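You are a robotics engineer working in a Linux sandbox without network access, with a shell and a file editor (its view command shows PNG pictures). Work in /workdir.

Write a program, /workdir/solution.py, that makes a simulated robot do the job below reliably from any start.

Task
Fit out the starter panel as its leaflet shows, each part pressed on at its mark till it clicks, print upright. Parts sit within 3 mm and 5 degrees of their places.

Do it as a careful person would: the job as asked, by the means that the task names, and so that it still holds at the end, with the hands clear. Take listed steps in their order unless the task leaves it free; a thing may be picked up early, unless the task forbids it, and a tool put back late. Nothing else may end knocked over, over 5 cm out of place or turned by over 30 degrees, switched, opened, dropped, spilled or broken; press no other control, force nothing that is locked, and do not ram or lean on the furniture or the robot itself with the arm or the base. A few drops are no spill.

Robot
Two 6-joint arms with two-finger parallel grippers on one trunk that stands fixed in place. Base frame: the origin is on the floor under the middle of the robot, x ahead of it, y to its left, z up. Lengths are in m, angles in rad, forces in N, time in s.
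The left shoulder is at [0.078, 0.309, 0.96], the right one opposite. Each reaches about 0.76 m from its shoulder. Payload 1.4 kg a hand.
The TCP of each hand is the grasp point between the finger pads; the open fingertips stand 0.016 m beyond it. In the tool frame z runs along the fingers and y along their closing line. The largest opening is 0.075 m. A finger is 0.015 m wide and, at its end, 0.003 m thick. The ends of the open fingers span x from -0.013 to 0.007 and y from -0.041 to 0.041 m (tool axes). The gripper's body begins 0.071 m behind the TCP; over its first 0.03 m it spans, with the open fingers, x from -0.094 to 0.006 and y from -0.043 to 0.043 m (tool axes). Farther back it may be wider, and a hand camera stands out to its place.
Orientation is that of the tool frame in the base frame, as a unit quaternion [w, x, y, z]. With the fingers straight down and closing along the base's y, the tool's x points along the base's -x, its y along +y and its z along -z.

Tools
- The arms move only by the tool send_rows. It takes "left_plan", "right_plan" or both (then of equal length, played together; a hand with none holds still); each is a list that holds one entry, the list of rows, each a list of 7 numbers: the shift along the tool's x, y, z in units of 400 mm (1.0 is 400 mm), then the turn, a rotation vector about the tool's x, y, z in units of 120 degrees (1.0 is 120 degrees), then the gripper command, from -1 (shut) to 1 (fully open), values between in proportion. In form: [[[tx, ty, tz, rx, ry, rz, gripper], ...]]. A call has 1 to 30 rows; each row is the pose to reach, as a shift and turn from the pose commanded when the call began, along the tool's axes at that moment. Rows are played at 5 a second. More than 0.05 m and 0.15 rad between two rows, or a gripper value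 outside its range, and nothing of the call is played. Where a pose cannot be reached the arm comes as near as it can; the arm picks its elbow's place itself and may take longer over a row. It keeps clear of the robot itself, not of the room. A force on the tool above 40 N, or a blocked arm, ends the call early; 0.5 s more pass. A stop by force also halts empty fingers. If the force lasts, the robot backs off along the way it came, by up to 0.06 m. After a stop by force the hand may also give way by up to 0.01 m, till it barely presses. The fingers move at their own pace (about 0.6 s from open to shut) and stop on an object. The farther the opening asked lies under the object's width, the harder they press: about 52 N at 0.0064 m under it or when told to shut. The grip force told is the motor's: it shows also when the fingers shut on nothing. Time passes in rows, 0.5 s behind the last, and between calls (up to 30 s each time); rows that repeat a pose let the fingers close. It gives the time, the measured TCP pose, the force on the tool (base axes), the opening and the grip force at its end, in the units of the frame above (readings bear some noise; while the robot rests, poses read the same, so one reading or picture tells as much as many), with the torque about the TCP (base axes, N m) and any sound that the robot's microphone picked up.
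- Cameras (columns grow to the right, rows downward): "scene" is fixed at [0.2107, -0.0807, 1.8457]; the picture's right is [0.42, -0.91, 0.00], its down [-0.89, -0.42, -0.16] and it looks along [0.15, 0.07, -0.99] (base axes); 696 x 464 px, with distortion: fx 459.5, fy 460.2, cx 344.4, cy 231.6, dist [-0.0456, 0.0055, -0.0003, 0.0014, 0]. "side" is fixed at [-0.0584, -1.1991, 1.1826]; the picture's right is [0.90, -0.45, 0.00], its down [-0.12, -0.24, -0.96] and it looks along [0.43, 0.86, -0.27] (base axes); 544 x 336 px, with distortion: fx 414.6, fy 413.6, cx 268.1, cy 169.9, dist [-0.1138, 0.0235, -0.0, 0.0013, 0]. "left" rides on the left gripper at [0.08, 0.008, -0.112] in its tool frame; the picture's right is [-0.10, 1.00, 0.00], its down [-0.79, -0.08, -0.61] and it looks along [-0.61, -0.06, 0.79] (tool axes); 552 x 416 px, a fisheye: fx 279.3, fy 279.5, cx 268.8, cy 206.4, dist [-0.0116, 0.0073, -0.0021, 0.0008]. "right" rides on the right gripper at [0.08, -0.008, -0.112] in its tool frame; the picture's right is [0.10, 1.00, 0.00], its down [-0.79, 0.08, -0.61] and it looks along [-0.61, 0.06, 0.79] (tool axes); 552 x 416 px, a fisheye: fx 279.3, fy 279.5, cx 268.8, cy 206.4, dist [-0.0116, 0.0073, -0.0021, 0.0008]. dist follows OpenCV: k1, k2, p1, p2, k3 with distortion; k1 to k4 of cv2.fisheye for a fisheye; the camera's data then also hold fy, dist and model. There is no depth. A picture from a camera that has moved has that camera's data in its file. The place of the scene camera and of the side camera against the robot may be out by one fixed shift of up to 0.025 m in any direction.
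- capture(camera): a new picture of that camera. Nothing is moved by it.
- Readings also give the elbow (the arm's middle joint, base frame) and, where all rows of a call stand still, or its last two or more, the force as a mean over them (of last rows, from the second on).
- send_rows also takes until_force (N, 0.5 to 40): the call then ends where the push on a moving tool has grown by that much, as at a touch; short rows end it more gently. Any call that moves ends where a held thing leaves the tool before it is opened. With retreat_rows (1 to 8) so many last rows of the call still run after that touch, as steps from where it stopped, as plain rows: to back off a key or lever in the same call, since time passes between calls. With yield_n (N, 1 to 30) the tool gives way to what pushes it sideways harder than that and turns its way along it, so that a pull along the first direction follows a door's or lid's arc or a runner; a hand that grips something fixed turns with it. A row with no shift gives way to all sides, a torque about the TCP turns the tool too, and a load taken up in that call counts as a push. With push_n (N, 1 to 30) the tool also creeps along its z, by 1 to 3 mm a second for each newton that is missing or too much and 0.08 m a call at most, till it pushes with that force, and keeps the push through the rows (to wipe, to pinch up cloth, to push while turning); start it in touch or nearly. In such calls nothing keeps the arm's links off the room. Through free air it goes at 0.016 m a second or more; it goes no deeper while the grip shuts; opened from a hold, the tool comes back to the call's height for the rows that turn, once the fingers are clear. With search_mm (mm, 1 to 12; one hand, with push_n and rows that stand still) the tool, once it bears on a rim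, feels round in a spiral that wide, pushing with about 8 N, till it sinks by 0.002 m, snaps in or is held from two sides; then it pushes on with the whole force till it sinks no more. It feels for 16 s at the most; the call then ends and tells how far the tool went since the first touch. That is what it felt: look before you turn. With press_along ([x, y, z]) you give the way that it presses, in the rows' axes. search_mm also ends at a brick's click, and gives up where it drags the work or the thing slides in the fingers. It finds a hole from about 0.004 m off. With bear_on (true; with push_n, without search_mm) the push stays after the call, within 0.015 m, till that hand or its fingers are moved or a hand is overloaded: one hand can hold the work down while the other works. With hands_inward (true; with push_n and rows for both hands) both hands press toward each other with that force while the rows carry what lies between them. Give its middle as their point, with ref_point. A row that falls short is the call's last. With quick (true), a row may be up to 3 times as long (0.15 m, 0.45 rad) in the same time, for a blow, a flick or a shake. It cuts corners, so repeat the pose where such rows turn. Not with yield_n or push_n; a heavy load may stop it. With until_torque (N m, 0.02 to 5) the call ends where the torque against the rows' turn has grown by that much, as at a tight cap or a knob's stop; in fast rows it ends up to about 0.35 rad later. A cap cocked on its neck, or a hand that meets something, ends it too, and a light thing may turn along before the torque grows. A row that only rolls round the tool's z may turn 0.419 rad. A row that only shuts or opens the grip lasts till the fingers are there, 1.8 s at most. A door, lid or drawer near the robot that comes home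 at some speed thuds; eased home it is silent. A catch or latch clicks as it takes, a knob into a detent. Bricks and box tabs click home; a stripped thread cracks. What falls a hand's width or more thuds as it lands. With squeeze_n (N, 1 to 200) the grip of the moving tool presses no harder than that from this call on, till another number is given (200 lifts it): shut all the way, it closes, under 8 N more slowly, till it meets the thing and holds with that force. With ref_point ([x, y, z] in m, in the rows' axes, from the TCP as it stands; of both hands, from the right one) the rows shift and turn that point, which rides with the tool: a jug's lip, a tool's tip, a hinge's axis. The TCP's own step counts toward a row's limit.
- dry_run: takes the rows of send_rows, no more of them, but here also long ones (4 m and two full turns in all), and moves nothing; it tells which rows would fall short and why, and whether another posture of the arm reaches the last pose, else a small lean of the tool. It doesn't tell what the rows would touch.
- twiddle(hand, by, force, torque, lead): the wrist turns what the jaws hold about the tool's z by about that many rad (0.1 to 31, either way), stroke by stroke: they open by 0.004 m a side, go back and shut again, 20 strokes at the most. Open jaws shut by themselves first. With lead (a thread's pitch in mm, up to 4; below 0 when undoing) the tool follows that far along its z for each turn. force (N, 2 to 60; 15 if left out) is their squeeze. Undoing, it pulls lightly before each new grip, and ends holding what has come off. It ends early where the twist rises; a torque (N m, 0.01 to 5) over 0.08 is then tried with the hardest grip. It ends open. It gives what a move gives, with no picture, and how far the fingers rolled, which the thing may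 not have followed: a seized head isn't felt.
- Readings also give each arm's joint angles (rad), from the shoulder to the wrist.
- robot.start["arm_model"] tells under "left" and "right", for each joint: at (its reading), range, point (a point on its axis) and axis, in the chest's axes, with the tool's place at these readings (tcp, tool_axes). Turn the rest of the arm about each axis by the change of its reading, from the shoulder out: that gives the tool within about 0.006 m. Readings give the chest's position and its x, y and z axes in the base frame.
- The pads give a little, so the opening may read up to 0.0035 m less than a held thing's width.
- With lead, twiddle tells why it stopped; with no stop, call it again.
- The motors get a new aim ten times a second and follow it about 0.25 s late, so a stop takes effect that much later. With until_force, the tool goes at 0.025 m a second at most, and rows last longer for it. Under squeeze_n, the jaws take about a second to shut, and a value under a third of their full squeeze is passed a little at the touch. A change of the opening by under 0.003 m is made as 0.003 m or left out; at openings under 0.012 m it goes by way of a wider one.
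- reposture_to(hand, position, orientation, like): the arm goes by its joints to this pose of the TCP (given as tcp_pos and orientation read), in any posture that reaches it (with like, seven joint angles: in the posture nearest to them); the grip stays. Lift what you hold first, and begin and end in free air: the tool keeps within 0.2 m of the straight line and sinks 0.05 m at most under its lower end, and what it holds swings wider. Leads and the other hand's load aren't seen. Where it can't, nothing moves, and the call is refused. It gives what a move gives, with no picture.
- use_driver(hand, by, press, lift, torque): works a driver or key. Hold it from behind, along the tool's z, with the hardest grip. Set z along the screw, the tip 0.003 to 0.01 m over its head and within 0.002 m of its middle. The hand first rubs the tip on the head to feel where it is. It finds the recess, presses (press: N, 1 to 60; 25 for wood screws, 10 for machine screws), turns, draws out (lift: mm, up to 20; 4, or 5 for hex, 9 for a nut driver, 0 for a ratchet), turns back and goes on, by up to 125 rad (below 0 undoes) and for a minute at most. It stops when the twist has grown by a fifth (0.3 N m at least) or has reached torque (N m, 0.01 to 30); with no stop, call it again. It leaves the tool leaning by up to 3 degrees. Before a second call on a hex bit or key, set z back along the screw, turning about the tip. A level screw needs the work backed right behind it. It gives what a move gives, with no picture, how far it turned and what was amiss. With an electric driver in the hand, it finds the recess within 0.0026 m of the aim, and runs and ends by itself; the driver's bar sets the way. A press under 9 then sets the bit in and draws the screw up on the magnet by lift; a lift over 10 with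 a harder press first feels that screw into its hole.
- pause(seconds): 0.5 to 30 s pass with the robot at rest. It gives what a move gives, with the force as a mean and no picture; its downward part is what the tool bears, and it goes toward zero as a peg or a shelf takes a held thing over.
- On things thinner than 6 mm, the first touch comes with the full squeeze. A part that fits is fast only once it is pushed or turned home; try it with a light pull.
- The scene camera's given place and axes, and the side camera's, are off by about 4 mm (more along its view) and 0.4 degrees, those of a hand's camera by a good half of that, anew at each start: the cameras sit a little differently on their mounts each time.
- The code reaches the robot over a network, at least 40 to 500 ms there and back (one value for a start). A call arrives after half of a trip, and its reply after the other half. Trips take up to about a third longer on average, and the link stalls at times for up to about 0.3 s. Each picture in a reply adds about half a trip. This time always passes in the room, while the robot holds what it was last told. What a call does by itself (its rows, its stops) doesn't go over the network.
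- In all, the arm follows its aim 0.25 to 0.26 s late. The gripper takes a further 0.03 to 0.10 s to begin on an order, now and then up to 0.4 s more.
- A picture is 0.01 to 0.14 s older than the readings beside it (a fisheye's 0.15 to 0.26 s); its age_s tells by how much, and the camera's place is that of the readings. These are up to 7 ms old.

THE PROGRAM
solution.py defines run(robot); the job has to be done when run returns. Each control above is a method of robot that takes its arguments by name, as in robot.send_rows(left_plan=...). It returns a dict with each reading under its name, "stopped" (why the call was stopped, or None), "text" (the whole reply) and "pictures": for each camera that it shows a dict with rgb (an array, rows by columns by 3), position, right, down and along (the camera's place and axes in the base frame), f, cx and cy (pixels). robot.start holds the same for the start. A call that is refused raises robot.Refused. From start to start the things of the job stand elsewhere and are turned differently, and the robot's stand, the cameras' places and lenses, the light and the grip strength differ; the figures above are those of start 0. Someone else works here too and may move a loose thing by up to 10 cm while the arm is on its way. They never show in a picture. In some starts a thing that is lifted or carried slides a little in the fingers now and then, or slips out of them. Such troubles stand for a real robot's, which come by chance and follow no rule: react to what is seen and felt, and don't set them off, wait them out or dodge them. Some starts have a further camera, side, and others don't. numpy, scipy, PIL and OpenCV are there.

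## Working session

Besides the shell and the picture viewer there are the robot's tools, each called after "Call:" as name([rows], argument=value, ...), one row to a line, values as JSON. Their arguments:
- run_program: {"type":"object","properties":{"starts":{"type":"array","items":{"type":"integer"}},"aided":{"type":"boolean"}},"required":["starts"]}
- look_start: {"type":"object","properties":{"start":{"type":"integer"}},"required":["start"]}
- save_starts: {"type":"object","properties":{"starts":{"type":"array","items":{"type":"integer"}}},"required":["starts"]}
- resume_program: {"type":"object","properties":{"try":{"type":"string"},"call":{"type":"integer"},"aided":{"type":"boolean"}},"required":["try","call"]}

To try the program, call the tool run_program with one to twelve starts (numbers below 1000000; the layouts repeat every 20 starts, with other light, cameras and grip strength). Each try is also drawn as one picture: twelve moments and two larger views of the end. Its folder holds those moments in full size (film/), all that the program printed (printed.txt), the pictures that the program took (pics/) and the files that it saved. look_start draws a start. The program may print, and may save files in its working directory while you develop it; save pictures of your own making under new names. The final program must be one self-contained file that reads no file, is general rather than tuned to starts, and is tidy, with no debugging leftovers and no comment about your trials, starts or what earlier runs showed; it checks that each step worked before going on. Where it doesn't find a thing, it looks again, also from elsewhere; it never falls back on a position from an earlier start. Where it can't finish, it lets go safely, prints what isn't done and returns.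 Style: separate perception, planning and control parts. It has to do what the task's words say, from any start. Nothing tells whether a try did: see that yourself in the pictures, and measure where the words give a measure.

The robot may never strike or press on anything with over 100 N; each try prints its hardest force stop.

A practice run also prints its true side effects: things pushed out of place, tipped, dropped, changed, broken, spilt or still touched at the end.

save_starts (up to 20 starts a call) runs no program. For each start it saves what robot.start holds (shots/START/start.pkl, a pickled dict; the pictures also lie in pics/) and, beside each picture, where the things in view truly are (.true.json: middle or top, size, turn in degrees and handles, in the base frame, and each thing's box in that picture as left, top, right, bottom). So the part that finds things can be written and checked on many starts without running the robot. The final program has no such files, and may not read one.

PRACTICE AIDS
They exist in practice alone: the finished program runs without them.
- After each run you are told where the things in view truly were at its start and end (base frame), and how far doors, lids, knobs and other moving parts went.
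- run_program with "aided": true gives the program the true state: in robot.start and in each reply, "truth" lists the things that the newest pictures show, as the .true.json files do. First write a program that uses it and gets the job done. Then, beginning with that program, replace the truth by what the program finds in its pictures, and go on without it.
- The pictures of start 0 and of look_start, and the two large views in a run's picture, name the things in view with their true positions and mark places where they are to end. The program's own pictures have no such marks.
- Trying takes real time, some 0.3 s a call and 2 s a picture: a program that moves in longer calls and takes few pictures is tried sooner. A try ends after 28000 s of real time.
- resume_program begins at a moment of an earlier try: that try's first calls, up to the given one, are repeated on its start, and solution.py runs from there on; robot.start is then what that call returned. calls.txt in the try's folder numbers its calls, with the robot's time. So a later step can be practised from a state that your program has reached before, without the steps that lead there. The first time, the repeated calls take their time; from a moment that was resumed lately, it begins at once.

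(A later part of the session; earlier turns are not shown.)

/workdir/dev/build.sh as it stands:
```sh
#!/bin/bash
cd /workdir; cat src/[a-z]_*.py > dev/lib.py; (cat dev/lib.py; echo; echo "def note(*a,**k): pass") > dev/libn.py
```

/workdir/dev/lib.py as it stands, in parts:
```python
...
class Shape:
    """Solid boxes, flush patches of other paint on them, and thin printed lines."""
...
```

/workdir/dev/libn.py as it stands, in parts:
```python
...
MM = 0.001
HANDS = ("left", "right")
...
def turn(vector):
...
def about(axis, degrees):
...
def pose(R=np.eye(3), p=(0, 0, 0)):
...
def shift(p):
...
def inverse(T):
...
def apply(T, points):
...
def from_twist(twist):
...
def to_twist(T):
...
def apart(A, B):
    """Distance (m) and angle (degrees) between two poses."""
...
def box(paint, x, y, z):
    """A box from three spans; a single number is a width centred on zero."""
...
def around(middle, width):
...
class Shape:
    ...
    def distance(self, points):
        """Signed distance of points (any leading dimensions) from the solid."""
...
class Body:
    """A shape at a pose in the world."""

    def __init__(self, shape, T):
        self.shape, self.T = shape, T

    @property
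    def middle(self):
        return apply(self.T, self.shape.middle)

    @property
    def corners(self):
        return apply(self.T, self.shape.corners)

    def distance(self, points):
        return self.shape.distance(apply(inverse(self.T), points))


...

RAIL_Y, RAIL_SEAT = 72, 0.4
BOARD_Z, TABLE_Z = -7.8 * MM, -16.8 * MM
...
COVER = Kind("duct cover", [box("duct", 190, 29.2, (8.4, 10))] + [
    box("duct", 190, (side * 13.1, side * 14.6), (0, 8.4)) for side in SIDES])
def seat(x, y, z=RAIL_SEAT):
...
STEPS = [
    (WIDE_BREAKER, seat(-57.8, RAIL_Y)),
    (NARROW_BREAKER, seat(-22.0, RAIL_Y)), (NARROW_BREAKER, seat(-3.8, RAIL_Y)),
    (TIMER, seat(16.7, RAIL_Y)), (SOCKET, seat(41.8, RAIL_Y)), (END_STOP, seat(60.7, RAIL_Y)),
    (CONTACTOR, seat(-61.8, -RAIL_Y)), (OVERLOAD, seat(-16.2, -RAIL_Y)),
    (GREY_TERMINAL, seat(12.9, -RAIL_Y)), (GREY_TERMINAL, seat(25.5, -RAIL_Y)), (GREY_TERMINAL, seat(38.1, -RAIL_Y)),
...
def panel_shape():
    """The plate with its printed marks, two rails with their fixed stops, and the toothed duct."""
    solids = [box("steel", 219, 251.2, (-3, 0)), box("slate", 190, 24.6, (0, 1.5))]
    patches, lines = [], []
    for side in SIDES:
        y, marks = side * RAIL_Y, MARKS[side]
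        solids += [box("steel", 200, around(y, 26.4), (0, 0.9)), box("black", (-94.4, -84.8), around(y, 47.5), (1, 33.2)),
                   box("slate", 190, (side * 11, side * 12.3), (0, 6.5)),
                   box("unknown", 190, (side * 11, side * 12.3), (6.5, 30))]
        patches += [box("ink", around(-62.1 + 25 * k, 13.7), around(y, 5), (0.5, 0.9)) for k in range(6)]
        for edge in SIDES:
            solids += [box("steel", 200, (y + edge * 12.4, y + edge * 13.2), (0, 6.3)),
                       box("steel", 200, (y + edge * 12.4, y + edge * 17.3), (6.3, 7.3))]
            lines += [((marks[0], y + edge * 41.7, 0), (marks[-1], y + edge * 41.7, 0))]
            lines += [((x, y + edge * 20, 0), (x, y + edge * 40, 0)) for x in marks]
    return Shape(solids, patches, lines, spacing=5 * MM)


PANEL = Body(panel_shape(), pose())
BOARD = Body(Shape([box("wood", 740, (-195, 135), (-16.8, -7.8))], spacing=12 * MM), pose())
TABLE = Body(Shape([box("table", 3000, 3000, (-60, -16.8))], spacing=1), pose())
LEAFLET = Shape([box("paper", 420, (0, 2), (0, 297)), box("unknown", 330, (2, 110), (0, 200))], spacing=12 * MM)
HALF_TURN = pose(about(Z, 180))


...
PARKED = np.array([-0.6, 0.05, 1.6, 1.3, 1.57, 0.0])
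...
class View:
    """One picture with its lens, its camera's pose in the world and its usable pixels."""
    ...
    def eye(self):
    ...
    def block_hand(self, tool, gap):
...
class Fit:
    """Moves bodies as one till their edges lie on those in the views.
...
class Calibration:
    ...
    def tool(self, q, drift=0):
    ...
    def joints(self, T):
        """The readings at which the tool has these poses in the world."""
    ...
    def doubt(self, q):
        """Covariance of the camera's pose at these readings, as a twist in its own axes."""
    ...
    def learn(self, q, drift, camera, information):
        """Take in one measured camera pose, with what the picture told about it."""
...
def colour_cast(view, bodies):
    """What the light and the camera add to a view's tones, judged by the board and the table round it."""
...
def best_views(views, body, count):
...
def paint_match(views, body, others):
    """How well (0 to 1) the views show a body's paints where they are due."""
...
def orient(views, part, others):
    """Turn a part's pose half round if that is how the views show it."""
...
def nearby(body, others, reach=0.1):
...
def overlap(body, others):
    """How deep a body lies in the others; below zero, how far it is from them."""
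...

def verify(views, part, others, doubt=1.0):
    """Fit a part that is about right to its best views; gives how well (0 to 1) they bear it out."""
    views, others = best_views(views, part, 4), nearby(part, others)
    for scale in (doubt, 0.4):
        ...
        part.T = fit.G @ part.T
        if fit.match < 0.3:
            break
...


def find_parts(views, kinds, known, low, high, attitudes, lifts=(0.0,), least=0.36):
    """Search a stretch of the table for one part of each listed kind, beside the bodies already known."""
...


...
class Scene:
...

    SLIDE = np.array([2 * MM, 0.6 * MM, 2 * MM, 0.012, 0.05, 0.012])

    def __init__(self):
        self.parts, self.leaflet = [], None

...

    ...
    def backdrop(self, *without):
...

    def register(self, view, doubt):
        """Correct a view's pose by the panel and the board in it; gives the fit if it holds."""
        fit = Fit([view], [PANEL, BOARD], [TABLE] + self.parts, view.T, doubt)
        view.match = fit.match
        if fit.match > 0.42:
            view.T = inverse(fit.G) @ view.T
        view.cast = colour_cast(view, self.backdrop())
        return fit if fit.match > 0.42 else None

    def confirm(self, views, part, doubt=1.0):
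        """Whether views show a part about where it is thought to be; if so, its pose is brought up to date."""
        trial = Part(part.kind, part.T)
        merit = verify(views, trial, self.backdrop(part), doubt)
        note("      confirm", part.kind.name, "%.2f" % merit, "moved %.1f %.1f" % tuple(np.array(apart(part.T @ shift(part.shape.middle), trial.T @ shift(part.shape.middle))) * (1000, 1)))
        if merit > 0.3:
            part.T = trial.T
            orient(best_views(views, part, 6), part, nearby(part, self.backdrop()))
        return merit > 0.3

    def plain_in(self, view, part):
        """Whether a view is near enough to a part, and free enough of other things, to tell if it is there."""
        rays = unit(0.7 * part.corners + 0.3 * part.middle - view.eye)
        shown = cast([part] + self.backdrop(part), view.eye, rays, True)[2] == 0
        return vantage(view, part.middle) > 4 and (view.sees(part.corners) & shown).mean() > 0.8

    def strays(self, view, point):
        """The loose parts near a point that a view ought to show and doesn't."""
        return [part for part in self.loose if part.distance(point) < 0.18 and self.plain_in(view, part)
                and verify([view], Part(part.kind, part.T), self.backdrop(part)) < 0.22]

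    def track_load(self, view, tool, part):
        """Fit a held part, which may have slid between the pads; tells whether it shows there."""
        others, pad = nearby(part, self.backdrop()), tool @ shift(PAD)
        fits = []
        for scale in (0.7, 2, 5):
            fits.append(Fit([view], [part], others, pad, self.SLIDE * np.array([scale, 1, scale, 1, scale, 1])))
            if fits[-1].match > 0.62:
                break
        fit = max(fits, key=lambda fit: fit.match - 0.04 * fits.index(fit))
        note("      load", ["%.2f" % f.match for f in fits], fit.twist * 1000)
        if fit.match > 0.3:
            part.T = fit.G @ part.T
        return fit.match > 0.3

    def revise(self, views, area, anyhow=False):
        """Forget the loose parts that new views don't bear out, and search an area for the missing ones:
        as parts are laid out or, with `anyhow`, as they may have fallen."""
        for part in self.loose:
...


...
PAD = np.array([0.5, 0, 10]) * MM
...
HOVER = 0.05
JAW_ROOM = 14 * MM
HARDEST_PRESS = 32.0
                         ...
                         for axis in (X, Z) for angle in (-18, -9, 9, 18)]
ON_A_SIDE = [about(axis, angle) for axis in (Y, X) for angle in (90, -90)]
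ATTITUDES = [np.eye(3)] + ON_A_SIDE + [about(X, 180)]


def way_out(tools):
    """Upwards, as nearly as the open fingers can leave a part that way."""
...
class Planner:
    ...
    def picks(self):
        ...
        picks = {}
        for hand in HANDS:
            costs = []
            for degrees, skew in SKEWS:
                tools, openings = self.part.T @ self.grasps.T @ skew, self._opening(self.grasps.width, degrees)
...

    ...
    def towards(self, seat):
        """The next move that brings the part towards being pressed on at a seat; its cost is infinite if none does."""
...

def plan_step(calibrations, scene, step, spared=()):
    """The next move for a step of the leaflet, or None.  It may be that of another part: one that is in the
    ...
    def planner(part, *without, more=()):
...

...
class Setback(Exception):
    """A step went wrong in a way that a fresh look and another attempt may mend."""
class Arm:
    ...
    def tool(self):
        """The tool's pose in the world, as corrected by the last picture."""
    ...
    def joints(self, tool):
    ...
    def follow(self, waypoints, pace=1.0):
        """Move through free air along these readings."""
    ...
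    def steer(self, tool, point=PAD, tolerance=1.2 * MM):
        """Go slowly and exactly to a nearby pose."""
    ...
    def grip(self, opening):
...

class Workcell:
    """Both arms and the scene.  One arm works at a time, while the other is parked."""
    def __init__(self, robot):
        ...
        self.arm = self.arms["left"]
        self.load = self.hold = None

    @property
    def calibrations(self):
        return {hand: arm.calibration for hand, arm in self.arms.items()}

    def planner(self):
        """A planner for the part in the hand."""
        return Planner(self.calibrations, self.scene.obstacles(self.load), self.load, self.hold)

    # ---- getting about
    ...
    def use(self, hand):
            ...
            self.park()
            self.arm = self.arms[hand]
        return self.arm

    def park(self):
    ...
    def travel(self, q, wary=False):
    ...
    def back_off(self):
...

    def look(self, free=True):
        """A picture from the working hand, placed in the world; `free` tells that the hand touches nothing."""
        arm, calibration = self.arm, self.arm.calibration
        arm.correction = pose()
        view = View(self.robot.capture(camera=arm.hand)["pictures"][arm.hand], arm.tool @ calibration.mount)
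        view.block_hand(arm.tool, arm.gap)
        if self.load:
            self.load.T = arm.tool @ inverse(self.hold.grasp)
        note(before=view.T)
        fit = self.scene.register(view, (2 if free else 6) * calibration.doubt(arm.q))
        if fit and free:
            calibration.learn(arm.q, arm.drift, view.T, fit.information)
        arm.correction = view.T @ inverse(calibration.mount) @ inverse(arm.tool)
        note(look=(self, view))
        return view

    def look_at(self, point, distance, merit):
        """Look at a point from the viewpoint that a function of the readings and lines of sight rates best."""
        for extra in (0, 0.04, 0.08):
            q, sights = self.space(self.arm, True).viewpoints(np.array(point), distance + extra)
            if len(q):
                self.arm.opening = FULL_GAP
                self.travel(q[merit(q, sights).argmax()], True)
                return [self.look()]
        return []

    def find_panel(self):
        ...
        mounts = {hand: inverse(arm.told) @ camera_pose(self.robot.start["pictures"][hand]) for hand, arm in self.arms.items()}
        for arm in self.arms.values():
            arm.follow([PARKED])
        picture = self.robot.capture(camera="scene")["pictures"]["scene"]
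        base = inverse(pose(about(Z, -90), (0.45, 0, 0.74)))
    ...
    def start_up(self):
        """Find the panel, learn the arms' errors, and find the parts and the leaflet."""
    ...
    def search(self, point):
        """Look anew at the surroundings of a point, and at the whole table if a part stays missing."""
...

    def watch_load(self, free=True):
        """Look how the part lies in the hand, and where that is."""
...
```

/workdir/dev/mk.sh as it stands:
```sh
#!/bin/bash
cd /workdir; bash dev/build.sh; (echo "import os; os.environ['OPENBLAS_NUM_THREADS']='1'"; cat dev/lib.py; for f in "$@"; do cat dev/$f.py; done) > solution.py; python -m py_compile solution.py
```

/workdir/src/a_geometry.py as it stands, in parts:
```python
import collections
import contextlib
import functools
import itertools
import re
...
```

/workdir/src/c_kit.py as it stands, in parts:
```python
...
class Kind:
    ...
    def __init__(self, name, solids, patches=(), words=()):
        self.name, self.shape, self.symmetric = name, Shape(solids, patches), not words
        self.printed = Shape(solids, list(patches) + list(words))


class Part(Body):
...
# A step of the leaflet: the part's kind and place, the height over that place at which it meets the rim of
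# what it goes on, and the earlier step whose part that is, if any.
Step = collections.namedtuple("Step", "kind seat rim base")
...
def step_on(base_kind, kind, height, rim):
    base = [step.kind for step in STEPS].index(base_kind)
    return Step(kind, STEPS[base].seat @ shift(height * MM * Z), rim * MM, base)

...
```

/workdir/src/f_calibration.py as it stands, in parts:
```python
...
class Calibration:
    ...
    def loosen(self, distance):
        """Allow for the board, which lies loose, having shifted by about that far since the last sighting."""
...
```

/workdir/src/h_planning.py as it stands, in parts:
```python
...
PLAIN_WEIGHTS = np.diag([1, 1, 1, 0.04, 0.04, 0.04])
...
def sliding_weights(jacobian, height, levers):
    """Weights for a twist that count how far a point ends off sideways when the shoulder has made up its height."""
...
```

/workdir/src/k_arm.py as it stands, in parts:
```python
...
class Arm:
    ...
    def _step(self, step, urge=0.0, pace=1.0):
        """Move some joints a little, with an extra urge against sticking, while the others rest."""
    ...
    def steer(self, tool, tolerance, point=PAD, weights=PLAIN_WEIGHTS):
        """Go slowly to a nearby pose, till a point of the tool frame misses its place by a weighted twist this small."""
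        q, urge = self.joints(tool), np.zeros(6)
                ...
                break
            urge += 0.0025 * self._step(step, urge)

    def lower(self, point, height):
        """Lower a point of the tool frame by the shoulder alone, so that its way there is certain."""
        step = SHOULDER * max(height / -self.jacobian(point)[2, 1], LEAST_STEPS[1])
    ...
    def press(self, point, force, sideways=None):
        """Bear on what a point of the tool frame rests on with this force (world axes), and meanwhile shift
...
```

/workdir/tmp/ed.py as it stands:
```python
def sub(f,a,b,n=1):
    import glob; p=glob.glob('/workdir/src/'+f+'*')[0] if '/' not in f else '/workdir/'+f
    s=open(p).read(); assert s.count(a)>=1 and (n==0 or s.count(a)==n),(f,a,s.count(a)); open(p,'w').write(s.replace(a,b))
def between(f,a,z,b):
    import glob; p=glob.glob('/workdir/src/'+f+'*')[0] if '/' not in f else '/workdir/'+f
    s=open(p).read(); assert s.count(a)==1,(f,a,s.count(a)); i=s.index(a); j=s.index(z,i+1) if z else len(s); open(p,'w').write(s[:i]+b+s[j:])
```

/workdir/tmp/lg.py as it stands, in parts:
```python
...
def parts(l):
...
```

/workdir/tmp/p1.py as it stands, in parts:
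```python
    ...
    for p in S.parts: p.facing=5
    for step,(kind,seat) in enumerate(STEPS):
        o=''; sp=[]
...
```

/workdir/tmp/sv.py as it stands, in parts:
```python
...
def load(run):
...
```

```bash
cd /workdir/tmp; cat > e20.py <<'EOF'
from ed import *
sub('c_',"what it goes on, and the earlier step whose part that is, if any.","what it goes on, and the earlier step whose part that is, if any.")
sub('c_','''    base = [step.kind for step in STEPS].index(base_kind)
    return Step(kind, STEPS[base].seat @ shift(height * MM * Z), rim * MM, base)''','''    base = next(step for step in STEPS if step.kind is base_kind)
    return Step(kind, base.seat @ shift(height * MM * Z), rim * MM, base)''')

between('g_finding','def verify(','def find_parts','''def lay_flat(part):
    """Make a part that nearly lies flat on the board or the table do so; tells whether it does."""
    attitude = max(ATTITUDES, key=lambda attitude: attitude[2] @ part.T[2, :3])
    tilt = np.cross(part.T[:3, :3] @ attitude[2], Z)
    T = shift(part.middle) @ pose(turn(tilt)) @ shift(-part.middle) @ part.T
    drop = min(np.array([BOARD_Z, TABLE_Z]) - apply(T, part.shape.corners)[:, 2].min(), key=abs)
    flat = np.linalg.norm(tilt) * part.shape.radius < 3.5 * MM and abs(drop) < 3 * MM
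    if flat:
        part.T = shift(drop * Z) @ T
    return flat


def verify(views, part, others, doubt=1.0, by_paint=0.5):
    """Fit a part that is about right to its best views; gives how well (0 to 1) they bear it out."""
    views, others = best_views(views, part, 4), nearby(part, others)
    for scale in (doubt, 0.4):
        height, tilt = (0.7 * MM, 0.02) if part.seated or lay_flat(part) else (3 * MM, 0.1)
        fit = Fit(views, [part], others, shift(part.middle), scale * np.array([2 * MM, 2 * MM, height, tilt, tilt, 0.07]))
        part.T = fit.G @ part.T
        if fit.match < 0.3:
            break
    afloat = max(abs(overlap(part, others)) - 2.5 * MM, 0) * (not part.seated)
    return fit.match * paint_match(views, part, others) ** by_paint * np.exp(-afloat / (10 * MM))


''')
sub('i_','''ON_A_SIDE = [about(axis, angle) for axis in (Y, X) for angle in (90, -90)]
ATTITUDES = [np.eye(3)] + ON_A_SIDE + [about(X, 180)]
''','')
sub('c_','''HALF_TURN = pose(about(Z, 180))''','''HALF_TURN = pose(about(Z, 180))
ATTITUDES = [np.eye(3)] + [about(axis, angle) for axis in (Y, X) for angle in (90, -90)] + [about(X, 180)]''')

between('g_scene','    def register(','    def plain_in','''    def register(self, view, doubt):
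        """Correct a view's pose by the panel and the board in it; gives the fit if it holds."""
        for covariance, least in ((doubt, 0.42), (doubt + self.KNOCK, 0.5)):
            fit = Fit([view], [PANEL, BOARD], [TABLE] + self.parts, view.T, covariance)
            view.match = fit.match
            if fit.match > least:
                view.T = inverse(fit.G) @ view.T
                break
        else:
            fit = None
        view.cast = colour_cast(view, self.backdrop())
        return fit

    def confirm(self, views, part, doubt=1.0):
        """Whether views show a part about where it is thought to be; if so, its pose is brought up to date.
        Its paint counts for little, since the hand may shade it."""
        trial = copy.copy(part)
        merit = verify(views, trial, self.backdrop(part), doubt, 0.15)
        note("      confirm", part.kind.name, "%.2f" % merit, "moved %.1f %.1f" % tuple(np.array(apart(part.T @ shift(part.shape.middle), trial.T @ shift(part.shape.middle))) * (1000, 1)))
        if merit > 0.4:
            part.T = trial.T
            orient(best_views(views, part, 6), part, nearby(part, self.backdrop()))
        return merit > 0.4

''')
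between('g_scene','    def strays(','    def revise','''    def strays(self, view, point):
        """The loose parts near a point that a view ought to show and doesn't."""
        return [part for part in self.loose if part.distance(point) < 0.18 and self.plain_in(view, part)
                and verify([view], copy.copy(part), self.backdrop(part), 1.0, 0.15) < 0.27]

    def track_load(self, view, tool, part, fresh):
        """Fit a held part, which may have slid between the pads; tells whether it shows there.
        Unless the hold is `fresh`, a change that may be mere noise is taken only in part."""
        others, pad = nearby(part, self.backdrop()), tool @ shift(PAD)
        fits = []
        for scale in (0.7, 2, 5):
            fits.append(Fit([view], [part], others, pad, self.SLIDE * np.array([scale, 1, scale, 1, scale, 1])))
            if fits[-1].match > 0.62:
                break
        fit = max(fits, key=lambda fit: fit.match - 0.04 * fits.index(fit))
        note("      load", ["%.2f" % f.match for f in fits], fit.twist * 1000, "chi %.0f" % (fit.twist @ fit.information @ fit.twist))
        if fit.match > 0.3:
            share = 1.0 if fresh or fit.twist @ fit.information @ fit.twist > 9 else 0.35
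            part.T = pad @ from_twist(share * fit.twist) @ inverse(pad) @ part.T
        return fit.match > 0.3

''')
sub('g_scene','''    SLIDE = np.array([2 * MM, 0.6 * MM, 2 * MM, 0.012, 0.05, 0.012])
''','''    SLIDE = np.array([2 * MM, 0.6 * MM, 2 * MM, 0.012, 0.05, 0.012])
    KNOCK = np.diag([6 * MM] * 3 + [0.012] * 3) ** 2
''')
sub('a_','import contextlib\n','import contextlib\nimport copy\n')

sub('i_','''def plan_step(''','''def plan_seat(scene, step, seat):
    """A seat as it suits the part under it or to its left, and how much farther left the part could go."""
    fitted = [part for part in scene.parts if part.seated]
    if step.base:
        base = next(part for part in fitted if part.kind is step.base.kind)
        change = to_twist(inverse(seat) @ base.T @ inverse(step.base.seat) @ seat)
        return seat @ from_twist(change * (1, 1, 0, 0, 0, 1)), np.inf
    if step.kind is COVER:
        return seat, np.inf
    edges = [part.corners[:, 0].max() for part in fitted if abs(part.middle[1] - seat[1, 3]) < 0.02]
    limit = max(edges + [FIXED_STOP[1] * MM]) - apply(seat, step.kind.shape.corners)[:, 0].min()
    aside = np.clip(limit + 0.1 * MM, -0.4 * MM, 1.5 * MM)
    return shift(aside * X) @ seat, aside - limit


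def plan_step(''')
sub('c_','box("black", (-94.4, -84.8), around(y, 47.5), (1, 33.2))','box("black", FIXED_STOP, around(y, 47.5), (1, 33.2))')
sub('c_','RAIL_Y, RAIL_SEAT = 72, 0.4','RAIL_Y, RAIL_SEAT, FIXED_STOP = 72, 0.4, (-94.4, -84.8)')

sub('k_','''        """Go slowly to a nearby pose, till a point of the tool frame misses its place by a weighted twist this small."""''','''        """Go slowly to a nearby pose, till a point of the tool frame misses its place by a weighted twist this small."""''')
sub('k_','''            urge += 0.0025 * self._step(step, urge)
''','''            urge += 0.0025 * self._step(step, urge)
        if np.linalg.norm(jacobian @ (q - self.centred)) > 5 * MM:
            raise Setback(f"something is in the way of the {self.hand} hand")
''')

sub('l_','''            self.arm = self.arms[hand]
        return''','''            self.arm = self.arms[hand]
            self.arm.aim = None
        return''')
between('l_','    def look(self','    def look_at','''    def look(self, free=True):
        """A picture from the working hand, placed in the world; `free` tells that the hand touches nothing."""
        arm, calibration = self.arm, self.arm.calibration
        arm.correction = pose()
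        view = View(self.robot.capture(camera=arm.hand)["pictures"][arm.hand], arm.tool @ calibration.mount)
        view.block_hand(arm.tool, arm.gap)
        self.place_load()
        note(before=view.T)
        fit = self.scene.register(view, (2 if free else 6) * calibration.doubt(arm.q))
        if fit and free:
            calibration.learn(arm.q, arm.drift, view.T, fit.information)
        arm.correction = view.T @ inverse(calibration.mount) @ inverse(arm.tool)
        self.place_load()
        note(look=(self, view))
        return view

    def place_load(self):
        if self.load:
            self.load.T = self.arm.tool @ inverse(self.hold.grasp)

    def allow_shift(self, distance):
        for calibration in self.calibrations.values():
            calibration.loosen(distance)

''')
sub('l_','''        for arm in self.arms.values():
            arm.follow([PARKED])
''','''        for hand in HANDS:
            self.use(hand).follow([PARKED])
''')
sub('l_','''        self.load = self.hold = None

    @property
    def calibrations''','''        self.load = self.hold = None
        self.suspects = []

    @property
    def foot(self):
        """The held part's origin in the tool frame."""
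        return inverse(self.hold.grasp)[:3, 3]

    @property
    def calibrations''')
between('l_','    def watch_load(',None,'''    def watch_load(self, free=True, fresh=False):
        """Look how the part lies in the hand, and where that is."""
        if self.arm.gap < 3 * MM:
            raise Setback(f"the {self.load.kind.name} is no longer in the hand")
        view = self.look(free)
        if not self.scene.track_load(view, self.arm.tool, self.load, fresh) and free:
            raise Setback(f"the {self.load.kind.name} doesn't show in the hand as it was taken")
        self.hold = self.hold._replace(grasp=inverse(self.load.T) @ self.arm.tool)
        note(held_T=self.load.T)
        return view

    def miss(self, T):
        """By what twist, about its own origin and in the world's axes, the held part misses a pose."""
        return to_twist(shift(-T[:3, 3]) @ self.load.T @ pose(T[:3, :3].T))

    # ---- handling

    def pick(self, part, hold):
        arm = self.use(hold.hand)
        planned, up = part.T, way_out(part.T @ hold.reach)
        arm.opening = hold.opening
        self.travel(arm.calibration.joints(shift(HOVER * up) @ part.T @ hold.reach))
        for height in (14 * MM, 0):
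            view = self.look()
            if not self.scene.confirm([view], part) or np.any(np.array(apart(planned, part.T)) > (8 * MM, 10)):
                raise Setback(f"the {part.kind.name} isn't where it was")
            strays = [other for other in self.scene.strays(view, part.middle) if other not in self.suspects] if height else []
            if strays:
                self.suspects += strays
                raise Setback(f"the {strays[0].kind.name} near the {part.kind.name} isn't where it was")
            arm.steer(shift(height * up) @ part.T @ hold.reach, 1.5 * MM + 0.1 * height)
        slide = to_twist(inverse(part.T @ hold.reach @ shift(PAD)) @ arm.tool @ shift(PAD)) * (1, 0, 1, 0, 1, 0)
        arm.grip(0)
        note("   gap %.1f of %.1f" % (arm.gap * 1000, hold.width * 1000))
        if abs(arm.gap - hold.width) > 4 * MM:
            arm.grip(hold.opening)
            self.back_off()
            raise Setback(f"the fingers didn't shut on the {part.kind.name} as they should")
        self.load, self.hold = part, hold._replace(grasp=hold.grasp @ shift(PAD) @ from_twist(slide) @ shift(-PAD))
        arm.burden, arm.clicked = part.kind.weight, False
        self.back_off()
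        self.watch_load(fresh=True)

    def bring(self, T, tolerance, weights=PLAIN_WEIGHTS, rounds=1):
        """Steer the held part to a nearby pose, and look whether it is there."""
        for _ in range(rounds):
            self.arm.steer(T @ self.hold.grasp, 0.8 * tolerance, self.foot, weights)
            self.watch_load()
            note("   at", self.miss(T) * 1000, "%.1f" % (np.linalg.norm(weights @ self.miss(T)) * 1000))
            if np.linalg.norm(weights @ self.miss(T)) < tolerance:
                break

    def let_go(self):
        self.arm.burden = 0.0
        self.arm.grip(self.arm.gap + JAW_ROOM)
        self.load.seated, self.load, self.hold = self.arm.clicked, None, None
        self.back_off()

    def set_down(self, T):
        arm, part = self.arm, self.load
        self.travel(arm.calibration.joints(shift(HOVER * Z) @ T @ self.hold.grasp))
        with contextlib.suppress(Setback):
            self.bring(shift(7 * MM * Z) @ T, 3 * MM, rounds=2)
        arm.lower(self.foot, part.corners[:, 2].min() - BOARD_Z)
        arm.press(self.foot, -3 * Z)
        self.place_load()
        self.let_go()
        if not self.scene.confirm([self.look()], part):
            raise Setback(f"the {part.kind.name} didn't stay as it was set down")

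    def enter(self, goal, rim, leeway):
        """Line the held part up just over the rim of its seat, and lower it in."""
        jacobian, size = self.arm.jacobian(self.foot), self.load.shape.size
        slant = 2.5 * MM * jacobian[:3, 1] / jacobian[2, 1]
        slant[0] = max(slant[0], 0.2 * MM - leeway)
        weights = sliding_weights(jacobian, 0.25, (0.02, 0.04, max(0.025, size[0] / 2)))
        self.bring(shift(rim * Z + slant) @ goal, 0.75 * MM, weights, rounds=3)
        self.arm.lower(self.foot, self.miss(goal)[2] - rim + 3.5 * MM)

    def press_home(self, goal, rim, snug):
        """Press harder and harder, and steer the part back over its seat meanwhile, till it clicks or strays.
        `snug` leans it on its neighbour."""
        for force in np.linspace(5, HARDEST_PRESS, 6):
            if self.arm.clicked:
                return
            self.watch_load(False)
            miss = self.miss(goal)[:3]
            note("   F%.0f" % force, self.miss(goal) * 1000)
            if np.abs(miss[:2]).max() > (4 if force < 18 else 2) * MM:
                return
            lean = -1.5 * snug * X
            if miss[2] > rim - 1.3 * MM and abs(miss[1]) > 0.7 * MM:
                lean = lean - 3 * np.sign(miss[1]) * Y
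            self.arm.press(self.foot, lean - force * Z, -miss[:2] if abs(miss[0]) > 0.8 * MM else None)

    def press_on(self, step, seat):
        arm, part = self.arm, self.load
        self.travel(arm.calibration.joints(shift(10 * MM * X + HOVER * Z) @ seat @ self.hold.grasp))
        view = self.watch_load()
        for base in self.scene.parts:
            if step.base and base.kind is step.base.kind:
                self.scene.confirm([view], base, 0.3)
        goal, leeway = plan_seat(self.scene, step, seat)
        note("   goal", to_twist(inverse(seat) @ goal) * 1000, "leeway %.1f" % (leeway * 1000), goal=(goal, step.rim))
        for dither in DITHERS:
            self.bring(shift(4 * MM * X + (step.rim + 8 * MM) * Z) @ goal, 3 * MM)
            self.enter(shift(dither) @ goal, step.rim, leeway)
            self.press_home(shift(dither) @ goal, step.rim, leeway < 0.9 * MM and variant())
            if arm.clicked:
                break
        else:
            raise Setback(f"the {part.kind.name} didn't click")
        note("   click at", arm.torques @ np.linalg.pinv(arm.jacobian(self.foot)[:3]))
        part.T = goal
        self.let_go()
        if not part.seated:
            raise Setback(f"the {part.kind.name} came off again")
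        self.scene.confirm([self.look()], part)
        note("   SEATED", part.kind.name, to_twist(shift(-seat[:3, 3]) @ part.T @ pose(seat[:3, :3].T)) * 1000)

    def carry_out(self, move, step):
        """Pick a part up and take it where it goes best as it really lies in the hand."""
        self.allow_shift(0.7 * MM)
        self.pick(move.part, move.hold)
        due = move.part.kind is step.kind and move.part.print_known
        move = self.planner().towards(step.seat) if due else self.planner().aside()
        note("   then", move.pressing, "%.1f" % move.cost, move.destination[:3, 3] * 1000, "z", (move.destination @ self.hold.grasp)[:3, 2])
        if np.isinf(move.cost):
            raise Setback(f"the {move.part.kind.name} lies badly in the hand")
        if move.pressing:
            self.press_on(step, move.destination)
        else:
            self.set_down(move.destination)

    def free_hand(self):
        """Let go of a part that has clicked, set any other down, or note that the hand has lost it."""
        if not self.load:
            return
        if self.arm.clicked:
            self.let_go()
        elif self.arm.gap < 3 * MM:
            self.scene.parts.remove(self.load)
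            self.load, self.hold, self.arm.burden = None, None, 0.0
        else:
            self.back_off()
            with contextlib.suppress(Setback):
                self.watch_load(fresh=True)
            self.set_down(self.planner().aside().destination)


# =============================================================================
# The job
# =============================================================================

def do_step(cell, step, attempts=12):
    """Fit one part of the leaflet; tells whether it is on."""
    scene, before = cell.scene, len(cell.scene.fitted)
    spared, doubtful = [], None
    for _ in range(attempts):
        move = None
        try:
            cell.free_hand()
            if len(scene.fitted) > before:
                break
            if doubtful is not None or not any(part.kind is step.kind for part in scene.loose):
                cell.search(np.zeros(3) if doubtful is None else doubtful)
                doubtful = None
            if not any(part.kind is step.kind for part in scene.loose):
                break
            move = plan_step(cell.calibrations, scene, step, spared)
            if move is None:
                break
            note(move=(step, move))
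            spared.append(move.part)
            cell.carry_out(move, step)
        except Setback as setback:
            print(f"Fitting the {step.kind.name}: {setback}.")
            note("  SETBACK", setback, setback=1)
            cell.allow_shift(3 * MM)
            if not cell.load:
                doubtful = move.part.middle if move else doubtful
            elif cell.arm.gap < 3 * MM:
                doubtful = cell.arm.tool[:3, 3]
    return len(scene.fitted) > before


def run(robot):
    cell = Workcell(robot)
    cell.start_up()
    for step in STEPS:
        if not do_step(cell, step):
            break
    cell.park()
''')
sub('l_','''class Workcell:''','''DITHERS = np.array([(0, 0, 0), (0, 0.7, 0), (0, -0.7, 0), (0.8, 0, 0)]) * MM


class Workcell:''')
sub('g_scene','''    @property
    def missing''','''    @property
    def fitted(self):
        return [part for part in self.parts if part.seated]

    @property
    def missing''')
sub('i_','''    fitted = [part for part in scene.parts if part.seated]
''','')
sub('i_','for part in fitted if','for part in scene.fitted if',2)
EOF
python e20.py
cd /workdir; cat > dev/y0.py <<'EOF'

# ---- dev
import pickle,time,sys,builtins
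np.set_printoptions(suppress=True,linewidth=200,precision=1)
cv2.setNumThreads(1)
OUT=open('out.txt','w'); LOGF=open('log.pkl','wb'); CUR={}; N=[0]; CELL=[None]; T0=time.time(); SB=[0]
CAP_MIN=55; CAP_CALLS=1500; CAP_SB=3; ONLY=None; GO_ON=True
class Cap(BaseException): pass
class Skip(BaseException): pass
def print(*a,file=None,**k):
    if file: builtins.print(*a,file=file,**k)
def variant(): return True
def flush():
    if CUR: pickle.dump(dict(CUR),LOGF); LOGF.flush(); CUR.clear()
def note(*a,end='\n',look=None,move=None,setback=0,**k):
    if a: print(*a,file=OUT,flush=True,end=end)
    CUR.update(k)
    if setback:
        SB[0]+=1
        if SB[0]>CAP_SB: raise Skip()
    if look:
        c,v=look; a=c.arm; CELL[0]=c
        CUR.update(T=v.T,tool=a.tool,q=a.q,drift=a.drift,gap=a.gap,torques=a.torques,match=v.match,parts=[(p.kind.name,p.T,p.seated,p.facing) for p in c.scene.parts],load=c.scene.parts.index(c.load) if c.load else None,leaflet=c.scene.leaflet and c.scene.leaflet.T,
                   cal={h:(x.values,x.base,x.mount) for h,x in c.calibrations.items()})
        if c.scene.parts or v.match<.45: note('    #%d m%.2f e%.1f'%(N[0],v.match,1000*np.linalg.norm(apply(v.T,[0,0,.15])-apply(CUR['before'],[0,0,.15]))),end='')
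    if move:
        s,m=move; s=[x is s for x in STEPS].index(True); CUR['step']=s
        note('STEP',s,m.part.kind.name,m.hold.hand,'press' if m.pressing else 'down','cost %.1f'%m.cost,'at',m.part.middle*1000,'up',m.part.T[2,:3],'z',(m.part.T@m.hold.reach)[:3,2],'pad',apply(m.hold.grasp,PAD)*1000,'y',m.hold.grasp[:3,1],'#',N[0],'cpu %.0f'%time.process_time(),'min %.0f'%((time.time()-T0)/60))
class Rec:
    def __init__(s,r): s.r=r; s.start=r.start; s.Refused=r.Refused
    def __getattr__(s,n):
        def f(**k):
            if N[0]>CAP_CALLS or time.time()-T0>60*CAP_MIN: raise Cap()
            flush(); N[0]+=1; rep=getattr(s.r,n)(**k); r=dict(rep); r.pop('text',0)
            if n=='capture':
                p=dict(r['pictures'][k['camera']]); p['rgb']=cv2.imencode('.jpg',np.asarray(p['rgb']),[1,97,cv2.IMWRITE_JPEG_SAMPLING_FACTOR,0x111111])[1]; r['pictures']=p
            CUR.update(n=N[0],kind=n,rep=r,cam=k.get('camera'),held=CELL[0] and CELL[0].load and CELL[0].load.kind.name,tq=CELL[0] and CELL[0].arm.torques)
            odd={x:rep[x] for x in rep if x not in s.start and x!='truth' and 'mean' not in x and 'allow' not in x and 'stop' not in x}
            if n!='capture' and (odd or rep.get('stopped')): note('   !!',N[0],odd,rep.get('stopped'))
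            return rep
        return f
def run(robot):
    import traceback
    CUR.update(n=0,kind='start',rep={k:v for k,v in robot.start.items() if k!='pictures'}); res=''
    try:
        cell=Workcell(Rec(robot)); cell.start_up(); note('MISSING',[k.name for k in cell.scene.missing])
        for i,step in enumerate(STEPS):
            if ONLY and i not in ONLY: continue
            if step.base and not any(p.kind is step.base.kind for p in cell.scene.fitted): continue
            SB[0]=0
            try: ok=do_step(cell,step)
            except Skip: ok=False
            except Exception: note(traceback.format_exc()); ok=False
            res+=('.' if not SB[0] else str(SB[0])) if ok else 'F'
            if not ok:
                note('FAILED',i)
                if not GO_ON: break
        cell.free_hand(); cell.park()
    except Cap: note('CAP'); res+=' cap'
    except Exception: note(traceback.format_exc()); res+=' exc'
    finally: flush(); note('END calls',N[0],'cpu %.0f'%time.process_time()); builtins.print(res,N[0],'calls %.0f min'%((time.time()-T0)/60))
EOF
sed -i 's/for step,(kind,seat) in enumerate(STEPS):/for step in STEPS:\n        kind,seat=step[:2]/' tmp/p1.py
bash dev/mk.sh y0; python -m pyflakes dev/libn.py 2>/dev/null | head; (python tmp/p1.py 20 21 22 23 25 > tmp/o1.txt & python tmp/p1.py 27 30 32 34 37 > tmp/o2.txt; wait); cat tmp/o1.txt tmp/o2.txt
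```

```text
20 74s  wir_L25(34>44)~ wir_L14(15>15) wir_R10(45>-44) | nar^L14(0>0) nar^R12(44>44) | nar^L15(0>0) nar^R11(30>30) nar^R6(-22>-22) | tir^L12(0>0) tir^R9(-15>-15)~ | ret^L14(16>14) ret^R11(37>37) ret^R4(-7>-7) | enp^R6(0>0) | cor^L3(0>0) | ovy^R5(14>15) | grl_R11(45>-45) | grl_R14(1>0) grl_R10(45>-45) | grl_R14(0>0) grl_R10(45>-45) | bll_R13(0>0) bll_R9(45>-45) | grl_R13(0>0) grl_R9(45>-45) | enp_R14(-13>0) enp_R10(45>-45) | cok^R4(7>7) | ory_R12(22>22) ory_R7(29>-60) | dur^R9(22>22)
21 77s  wir_L13(0>0) wir_R9(37>-52) wir^R4(14>14) | nar^L6(14>15) | nar^L9(0>0) nar^R6(-7>-7) | tir_L12(-31>52) tir^R5(-7>-7) | ret^R5(-16>-15) | enp^R5(0>0) | cor^L3(0>0) | ovy^R4(14>15) | grl_R10(44>-45) | grl_R14(0>0) grl_R10(45>-45) | grl_R16(0>0) grl_R10(45>-45) | bll_R9(33>-45) | grl_R13(-13>-15) grl_R9(45>-45) | enp_R15(-15>-14) enp_R10(45>-45) | cok^R3(0>0) | ory_R11(-1>0) ory_R7(37>-52) | dur^L8(7>7)
22 64s  wir_R17(38>44) wir_R10(-30>59) | nar^L6(14>15) | nar^L13(0>0) nar^R11(44>44) | tir^L7(22>22) | ret^R9(-15>-14) ret^R4(-7>-7) | enp_R17(-9>-7) enp_R13(45>-45) enp^R6(0>0) | cor^L3(0>0) | ovy^R4(15>15) | grl^R7(0>0) grl^L4(0>0) | grl^R7(0>0) grl^L4(0>0) | grl^L7(22>22) | enp_R12(-21>-22) bll^R6(-30>-30) | grl_R10(42>-45) | enp_R10(45>-45) | cok^R3(0>0) | ory_R8(31>-60) | dur^L8(7>7)
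23 60s  wir_L9(42>-37) wir^L3(0>0) | nar^L4(0>0) | nar^L5(0>0) | tir_L12(-31>59) tir^L4(0>0) | ret^L3(0>0) | enp_R14(45>-45) enp^R6(15>15) | cor^L3(0>0) | grl_R10(-14>-15) ovy^R4(14>15) | grl^L4(0>0) | grl_R12(46>-45) grl^L4(0>0) | FAIL | bll_R15(1>0) bll_R10(-37>52) | grl_R14(0>0) grl_R10(-37>52) | enp_R15(-4>0) enp_R11(-37>52) | cok^R5(15>22) | ory_L9(46>-45) ory^L3(0>0) | dur^L8(7>7)
25 96s  wir_L17(22>29) wir_L11(52>-37) wir^L3(-7>-7) | nar^L5(6>7) | nar^L6(14>15) | tir_L11(20>-59) tir^L6(15>15) | ret^L13(30>30) ret^R8(29>29) | enp^R6(22>22) | cor^L3(0>0) | ovy_R13(0>0) ovy_R8(-37>52) | grl_L15(0>0) grl_L11(45>-45) grl^L4(0>0) | grl_R15(-6>-7) grl_L11(45>-45) grl^L4(0>0) | grl_R15(5>7) grl_L11(45>-45) grl^L4(0>0) | bll_R12(39>-45) bll^L5(0>0) | grl_R13(-39>52) | enp_R14(45>-45) enp^R7(-14>-14) enp^L5(0>0) | cok^R5(11>15) | ory_R12(47>-45) ory^L6(22>22) | dur^L8(7>7)
27 128s  wir_L10(49>-37) wir^L3(0>0) | nar^L4(0>0) | nar^L5(0>0) | tir_L13(-1>0) tir_L9(30>-59) tir^L4(0>0) | ret^L3(0>0) | enp_R17(-2>0) enp_L12(45>-45) enp^L5(7>7) | grl_L10(-22>-22) cor^L3(0>0) | ovy_R9(29>-59) ovy^L3(0>0) | grl_L15(0>0) grl_L11(52>-37) | grl_R15(-14>-15) grl_L11(45>-45) grl^L4(0>0) | grl_L15(-16>-15) grl_L11(45>-45) grl^L4(0>0) | bll_R10(-25>52) | grl_L11(42>-45) grl^L4(0>0) | enp_L19(1>0)~ enp_L12(45>-45) enp^L5(0>0) | cok^R5(22>22) | ory_R10(-33>60) | dur^L8(7>7)
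30 92s  wir_L19(37>-45) wir_R12(45>-44) wir^R5(30>30) | nar^L13(0>0) nar^R11(44>44) | nar^L14(0>0) nar^R11(44>44) | tir_L14(10>15) tir_R9(52>-37) | ret_L11(-36>52) ret^R4(-7>-7) | enp_R17(-6>0) enp_R12(45>-45) enp^R5(0>0) | cor^L3(0>0) | ovy^R4(14>15) | grl^R7(0>0) grl^L5(0>0) | grl^R6(-29>-30) | grl_R14(0>0) grl_R10(45>-45) | bll_R8(31>-45) | grl_L14(0>0) grl_R9(45>-45) | enp_R14(-5>-7) enp_R10(45>-45) | cok^R4(15>15) | ory_R8(41>-52) | dur^L11(15>15)~
32 79s  wir_L10(43>-37) wir^L3(0>0) | nar^L5(7>7) | nar^L6(14>15) | tir^L6(14>15) | ret^R9(38>37) | enp_R15(42>-45) enp^R7(15>15) | cor^L3(0>0) | ovy_R11(-22>67) | grl^R8(14>14) grl^L4(0>0) | grl^R8(15>14) grl^L4(0>0) | grl_R15(-7>-7) grl_L11(45>-45) grl^L4(0>0) | bll^R7(-14>-14) bll^L4(0>0) | grl^R8(15>14) grl^L4(0>0) | enp_R15(-10>-15) enp_R11(-37>52) | cok^R4(7>7) | ory_R12(45>-45) ory^R6(22>22) | dur^L8(7>7)
34 90s  wir_L16(8>15) wir_L11(52>-37) wir^L3(0>0) | nar^L4(0>0) | nar^L4(0>0) | tir^L4(0>0) | ret^L4(0>0) | enp_R14(-37>52) enp^L5(15>15) | cor^L3(0>0) | ovy^R4(14>15) | grl_R14(-5>-7) grl_R10(-37>52) | grl_R14(44>-45) grl^R7(-14>-14) grl^L4(0>0) | grl_R14(-14>-15) grl_R10(-37>52) | bll^R7(0>0) bll^L4(0>0) | grl^L7(23>22) | enp_R15(2>0) enp_R11(-37>52) | cok^R4(7>7) | ory_R12(39>-52) ory^R6(22>22) | dur^L8(7>7)
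37 65s  wir_L15(8>15) wir_L10(52>-37) wir^L3(0>0) | nar^L4(0>0) | nar^L4(0>0) | tir_L13(-4>0) tir_L10(22>-67) tir^L4(0>0) | ret^L4(8>7) | enp_R13(-36>52) enp^R6(15>15) | grl_R10(0>0) cor^L3(0>0) | ovy^R4(14>15) | grl^R8(0>0) grl^L5(-7>-7) | grl^R7(0>0) grl^L4(0>0) | grl_L13(52>-37) grl^L4(0>0) | bll_R14(-7>-7) bll_R10(-37>52) | grl_R14(-15>-15) grl_R10(-37>52) | enp_R16(-2>0) enp_R11(-37>52) | cok^R4(15>15) | ory_R12(-1>0) ory_R8(-37>52) | dur^L8(7>7)
```

```bash
cd /workdir/tmp; cat > e21.py <<'EOF'
from ed import *
sub('c_','''        self.printed = Shape(solids, list(patches) + list(words))
''','''        self.printed = Shape(solids, list(patches) + list(words))
        self.weight = 12500 * sum(np.diff(bounds, axis=0).prod() for _, bounds in solids)
''')
sub('dev/y0.py',"except Exception: note(traceback.format_exc()); ok=False","""except Exception:
                note(traceback.format_exc()); ok=False; res+='E'
                if res.count('E')>1: raise""")
sub('dev/y0.py',"def variant(): return True","def variant():\n    v=N[0]%2==0; note('   snug',v); return v")
EOF
python e21.py; cd ..; bash dev/mk.sh y0; cat > tmp/k9.py <<'EOF'
from lg import *
R=collections.defaultdict(list)
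for r,l,i in pickle.load(open('tmp/rest.pkl','rb'))[::2]:
    S=scene(l); p=S.parts[i]; v=view(l)
    t=copy.copy(p); m=verify([v],t,S.backdrop(p),1.0,.15)
    f=[]
    for d in ((.012,0,0),(0,.015,0),(.04,.03,0)):
        t=copy.copy(p); t.T=shift(d)@p.T; mm=verify([v],t,S.backdrop(p),1.0,.15); f.append(mm if apart(t.T,p.T)[0]>.006 else 0)
    R[p.kind.name,p.T[2,2]>.9].append((m,*f))
for k in sorted(R):
    a=np.array(R[k]); print('%-36s'%str(k),len(a),np.percentile(a[:,0],[0,20,50]).round(2),'wrong',a[:,1:].max(0))
EOF
python tmp/k9.py
```

```text
('blue terminal', np.False_)         3 [0.79 0.8  0.83] wrong [0.27 0.26 0.12]
('blue terminal', np.True_)          5 [0.17 0.58 0.75] wrong [0.23 0.24 0.12]
('contact block', np.True_)          8 [0.14 0.15 0.48] wrong [0.6  0.34 0.2 ]
('contactor', np.False_)             1 [0.7 0.7 0.7] wrong [0.   0.34 0.04]
('contactor', np.True_)              9 [0.77 0.78 0.84] wrong [0.49 0.4  0.21]
('duct cover', np.True_)             15 [0.59 0.81 0.87] wrong [0.87 0.96 0.09]
('end stop', np.False_)              8 [0.43 0.72 0.8 ] wrong [0.47 0.4  0.19]
('end stop', np.True_)               7 [0.03 0.44 0.48] wrong [0.5  0.44 0.13]
('green terminal', np.False_)        12 [0.06 0.6  0.74] wrong [0.39 0.28 0.12]
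('green terminal', np.True_)         9 [0.23 0.51 0.7 ] wrong [0.25 0.34 0.19]
('grey terminal', np.False_)         9 [0.03 0.38 0.71] wrong [0.38 0.21 0.12]
('grey terminal', np.True_)          12 [0.48 0.58 0.67] wrong [0.23 0.47 0.14]
('narrow breaker', np.True_)         15 [0.23 0.7  0.72] wrong [0.54 0.5  0.23]
('orange relay', np.False_)          9 [0.09 0.18 0.67] wrong [0.36 0.35 0.26]
('orange relay', np.True_)           19 [0.45 0.47 0.49] wrong [0.51 0.3  0.1 ]
('overload relay', np.True_)         9 [0.68 0.71 0.78] wrong [0.36 0.41 0.22]
('relay socket', np.False_)          2 [0.86 0.86 0.86] wrong [0.55 0.47 0.09]
('relay socket', np.True_)           8 [0.69 0.7  0.76] wrong [0.41 0.41 0.8 ]
('timer', np.False_)                 7 [0.8  0.83 0.84] wrong [0.4  0.46 0.08]
('timer', np.True_)                  17 [0.63 0.67 0.68] wrong [0.31 0.31 0.22]
('wide breaker', np.False_)          6 [0.69 0.83 0.85] wrong [0.31 0.34 0.21]
('wide breaker', np.True_)           1 [0.74 0.74 0.74] wrong [0.4  0.25 0.19]
```

```bash
cd /workdir/tmp; cat > e22.py <<'EOF'
from ed import *
sub('g_scene','''        trial = copy.copy(part)
        merit = verify(views, trial, self.backdrop(part), doubt, 0.15)
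''','''        trial, farther = copy.copy(part), copy.copy(part)
        merit = verify(views, trial, self.backdrop(part), doubt, 0.15)
        if merit < 0.62 and not part.seated:
            other = verify(views, farther, self.backdrop(part), 3 * doubt, 0.15) - 0.06
            merit, trial = (other, farther) if other > merit else (merit, trial)
''')
EOF
python e22.py; cd ..; bash dev/mk.sh y0
```

```text
(no output)
```

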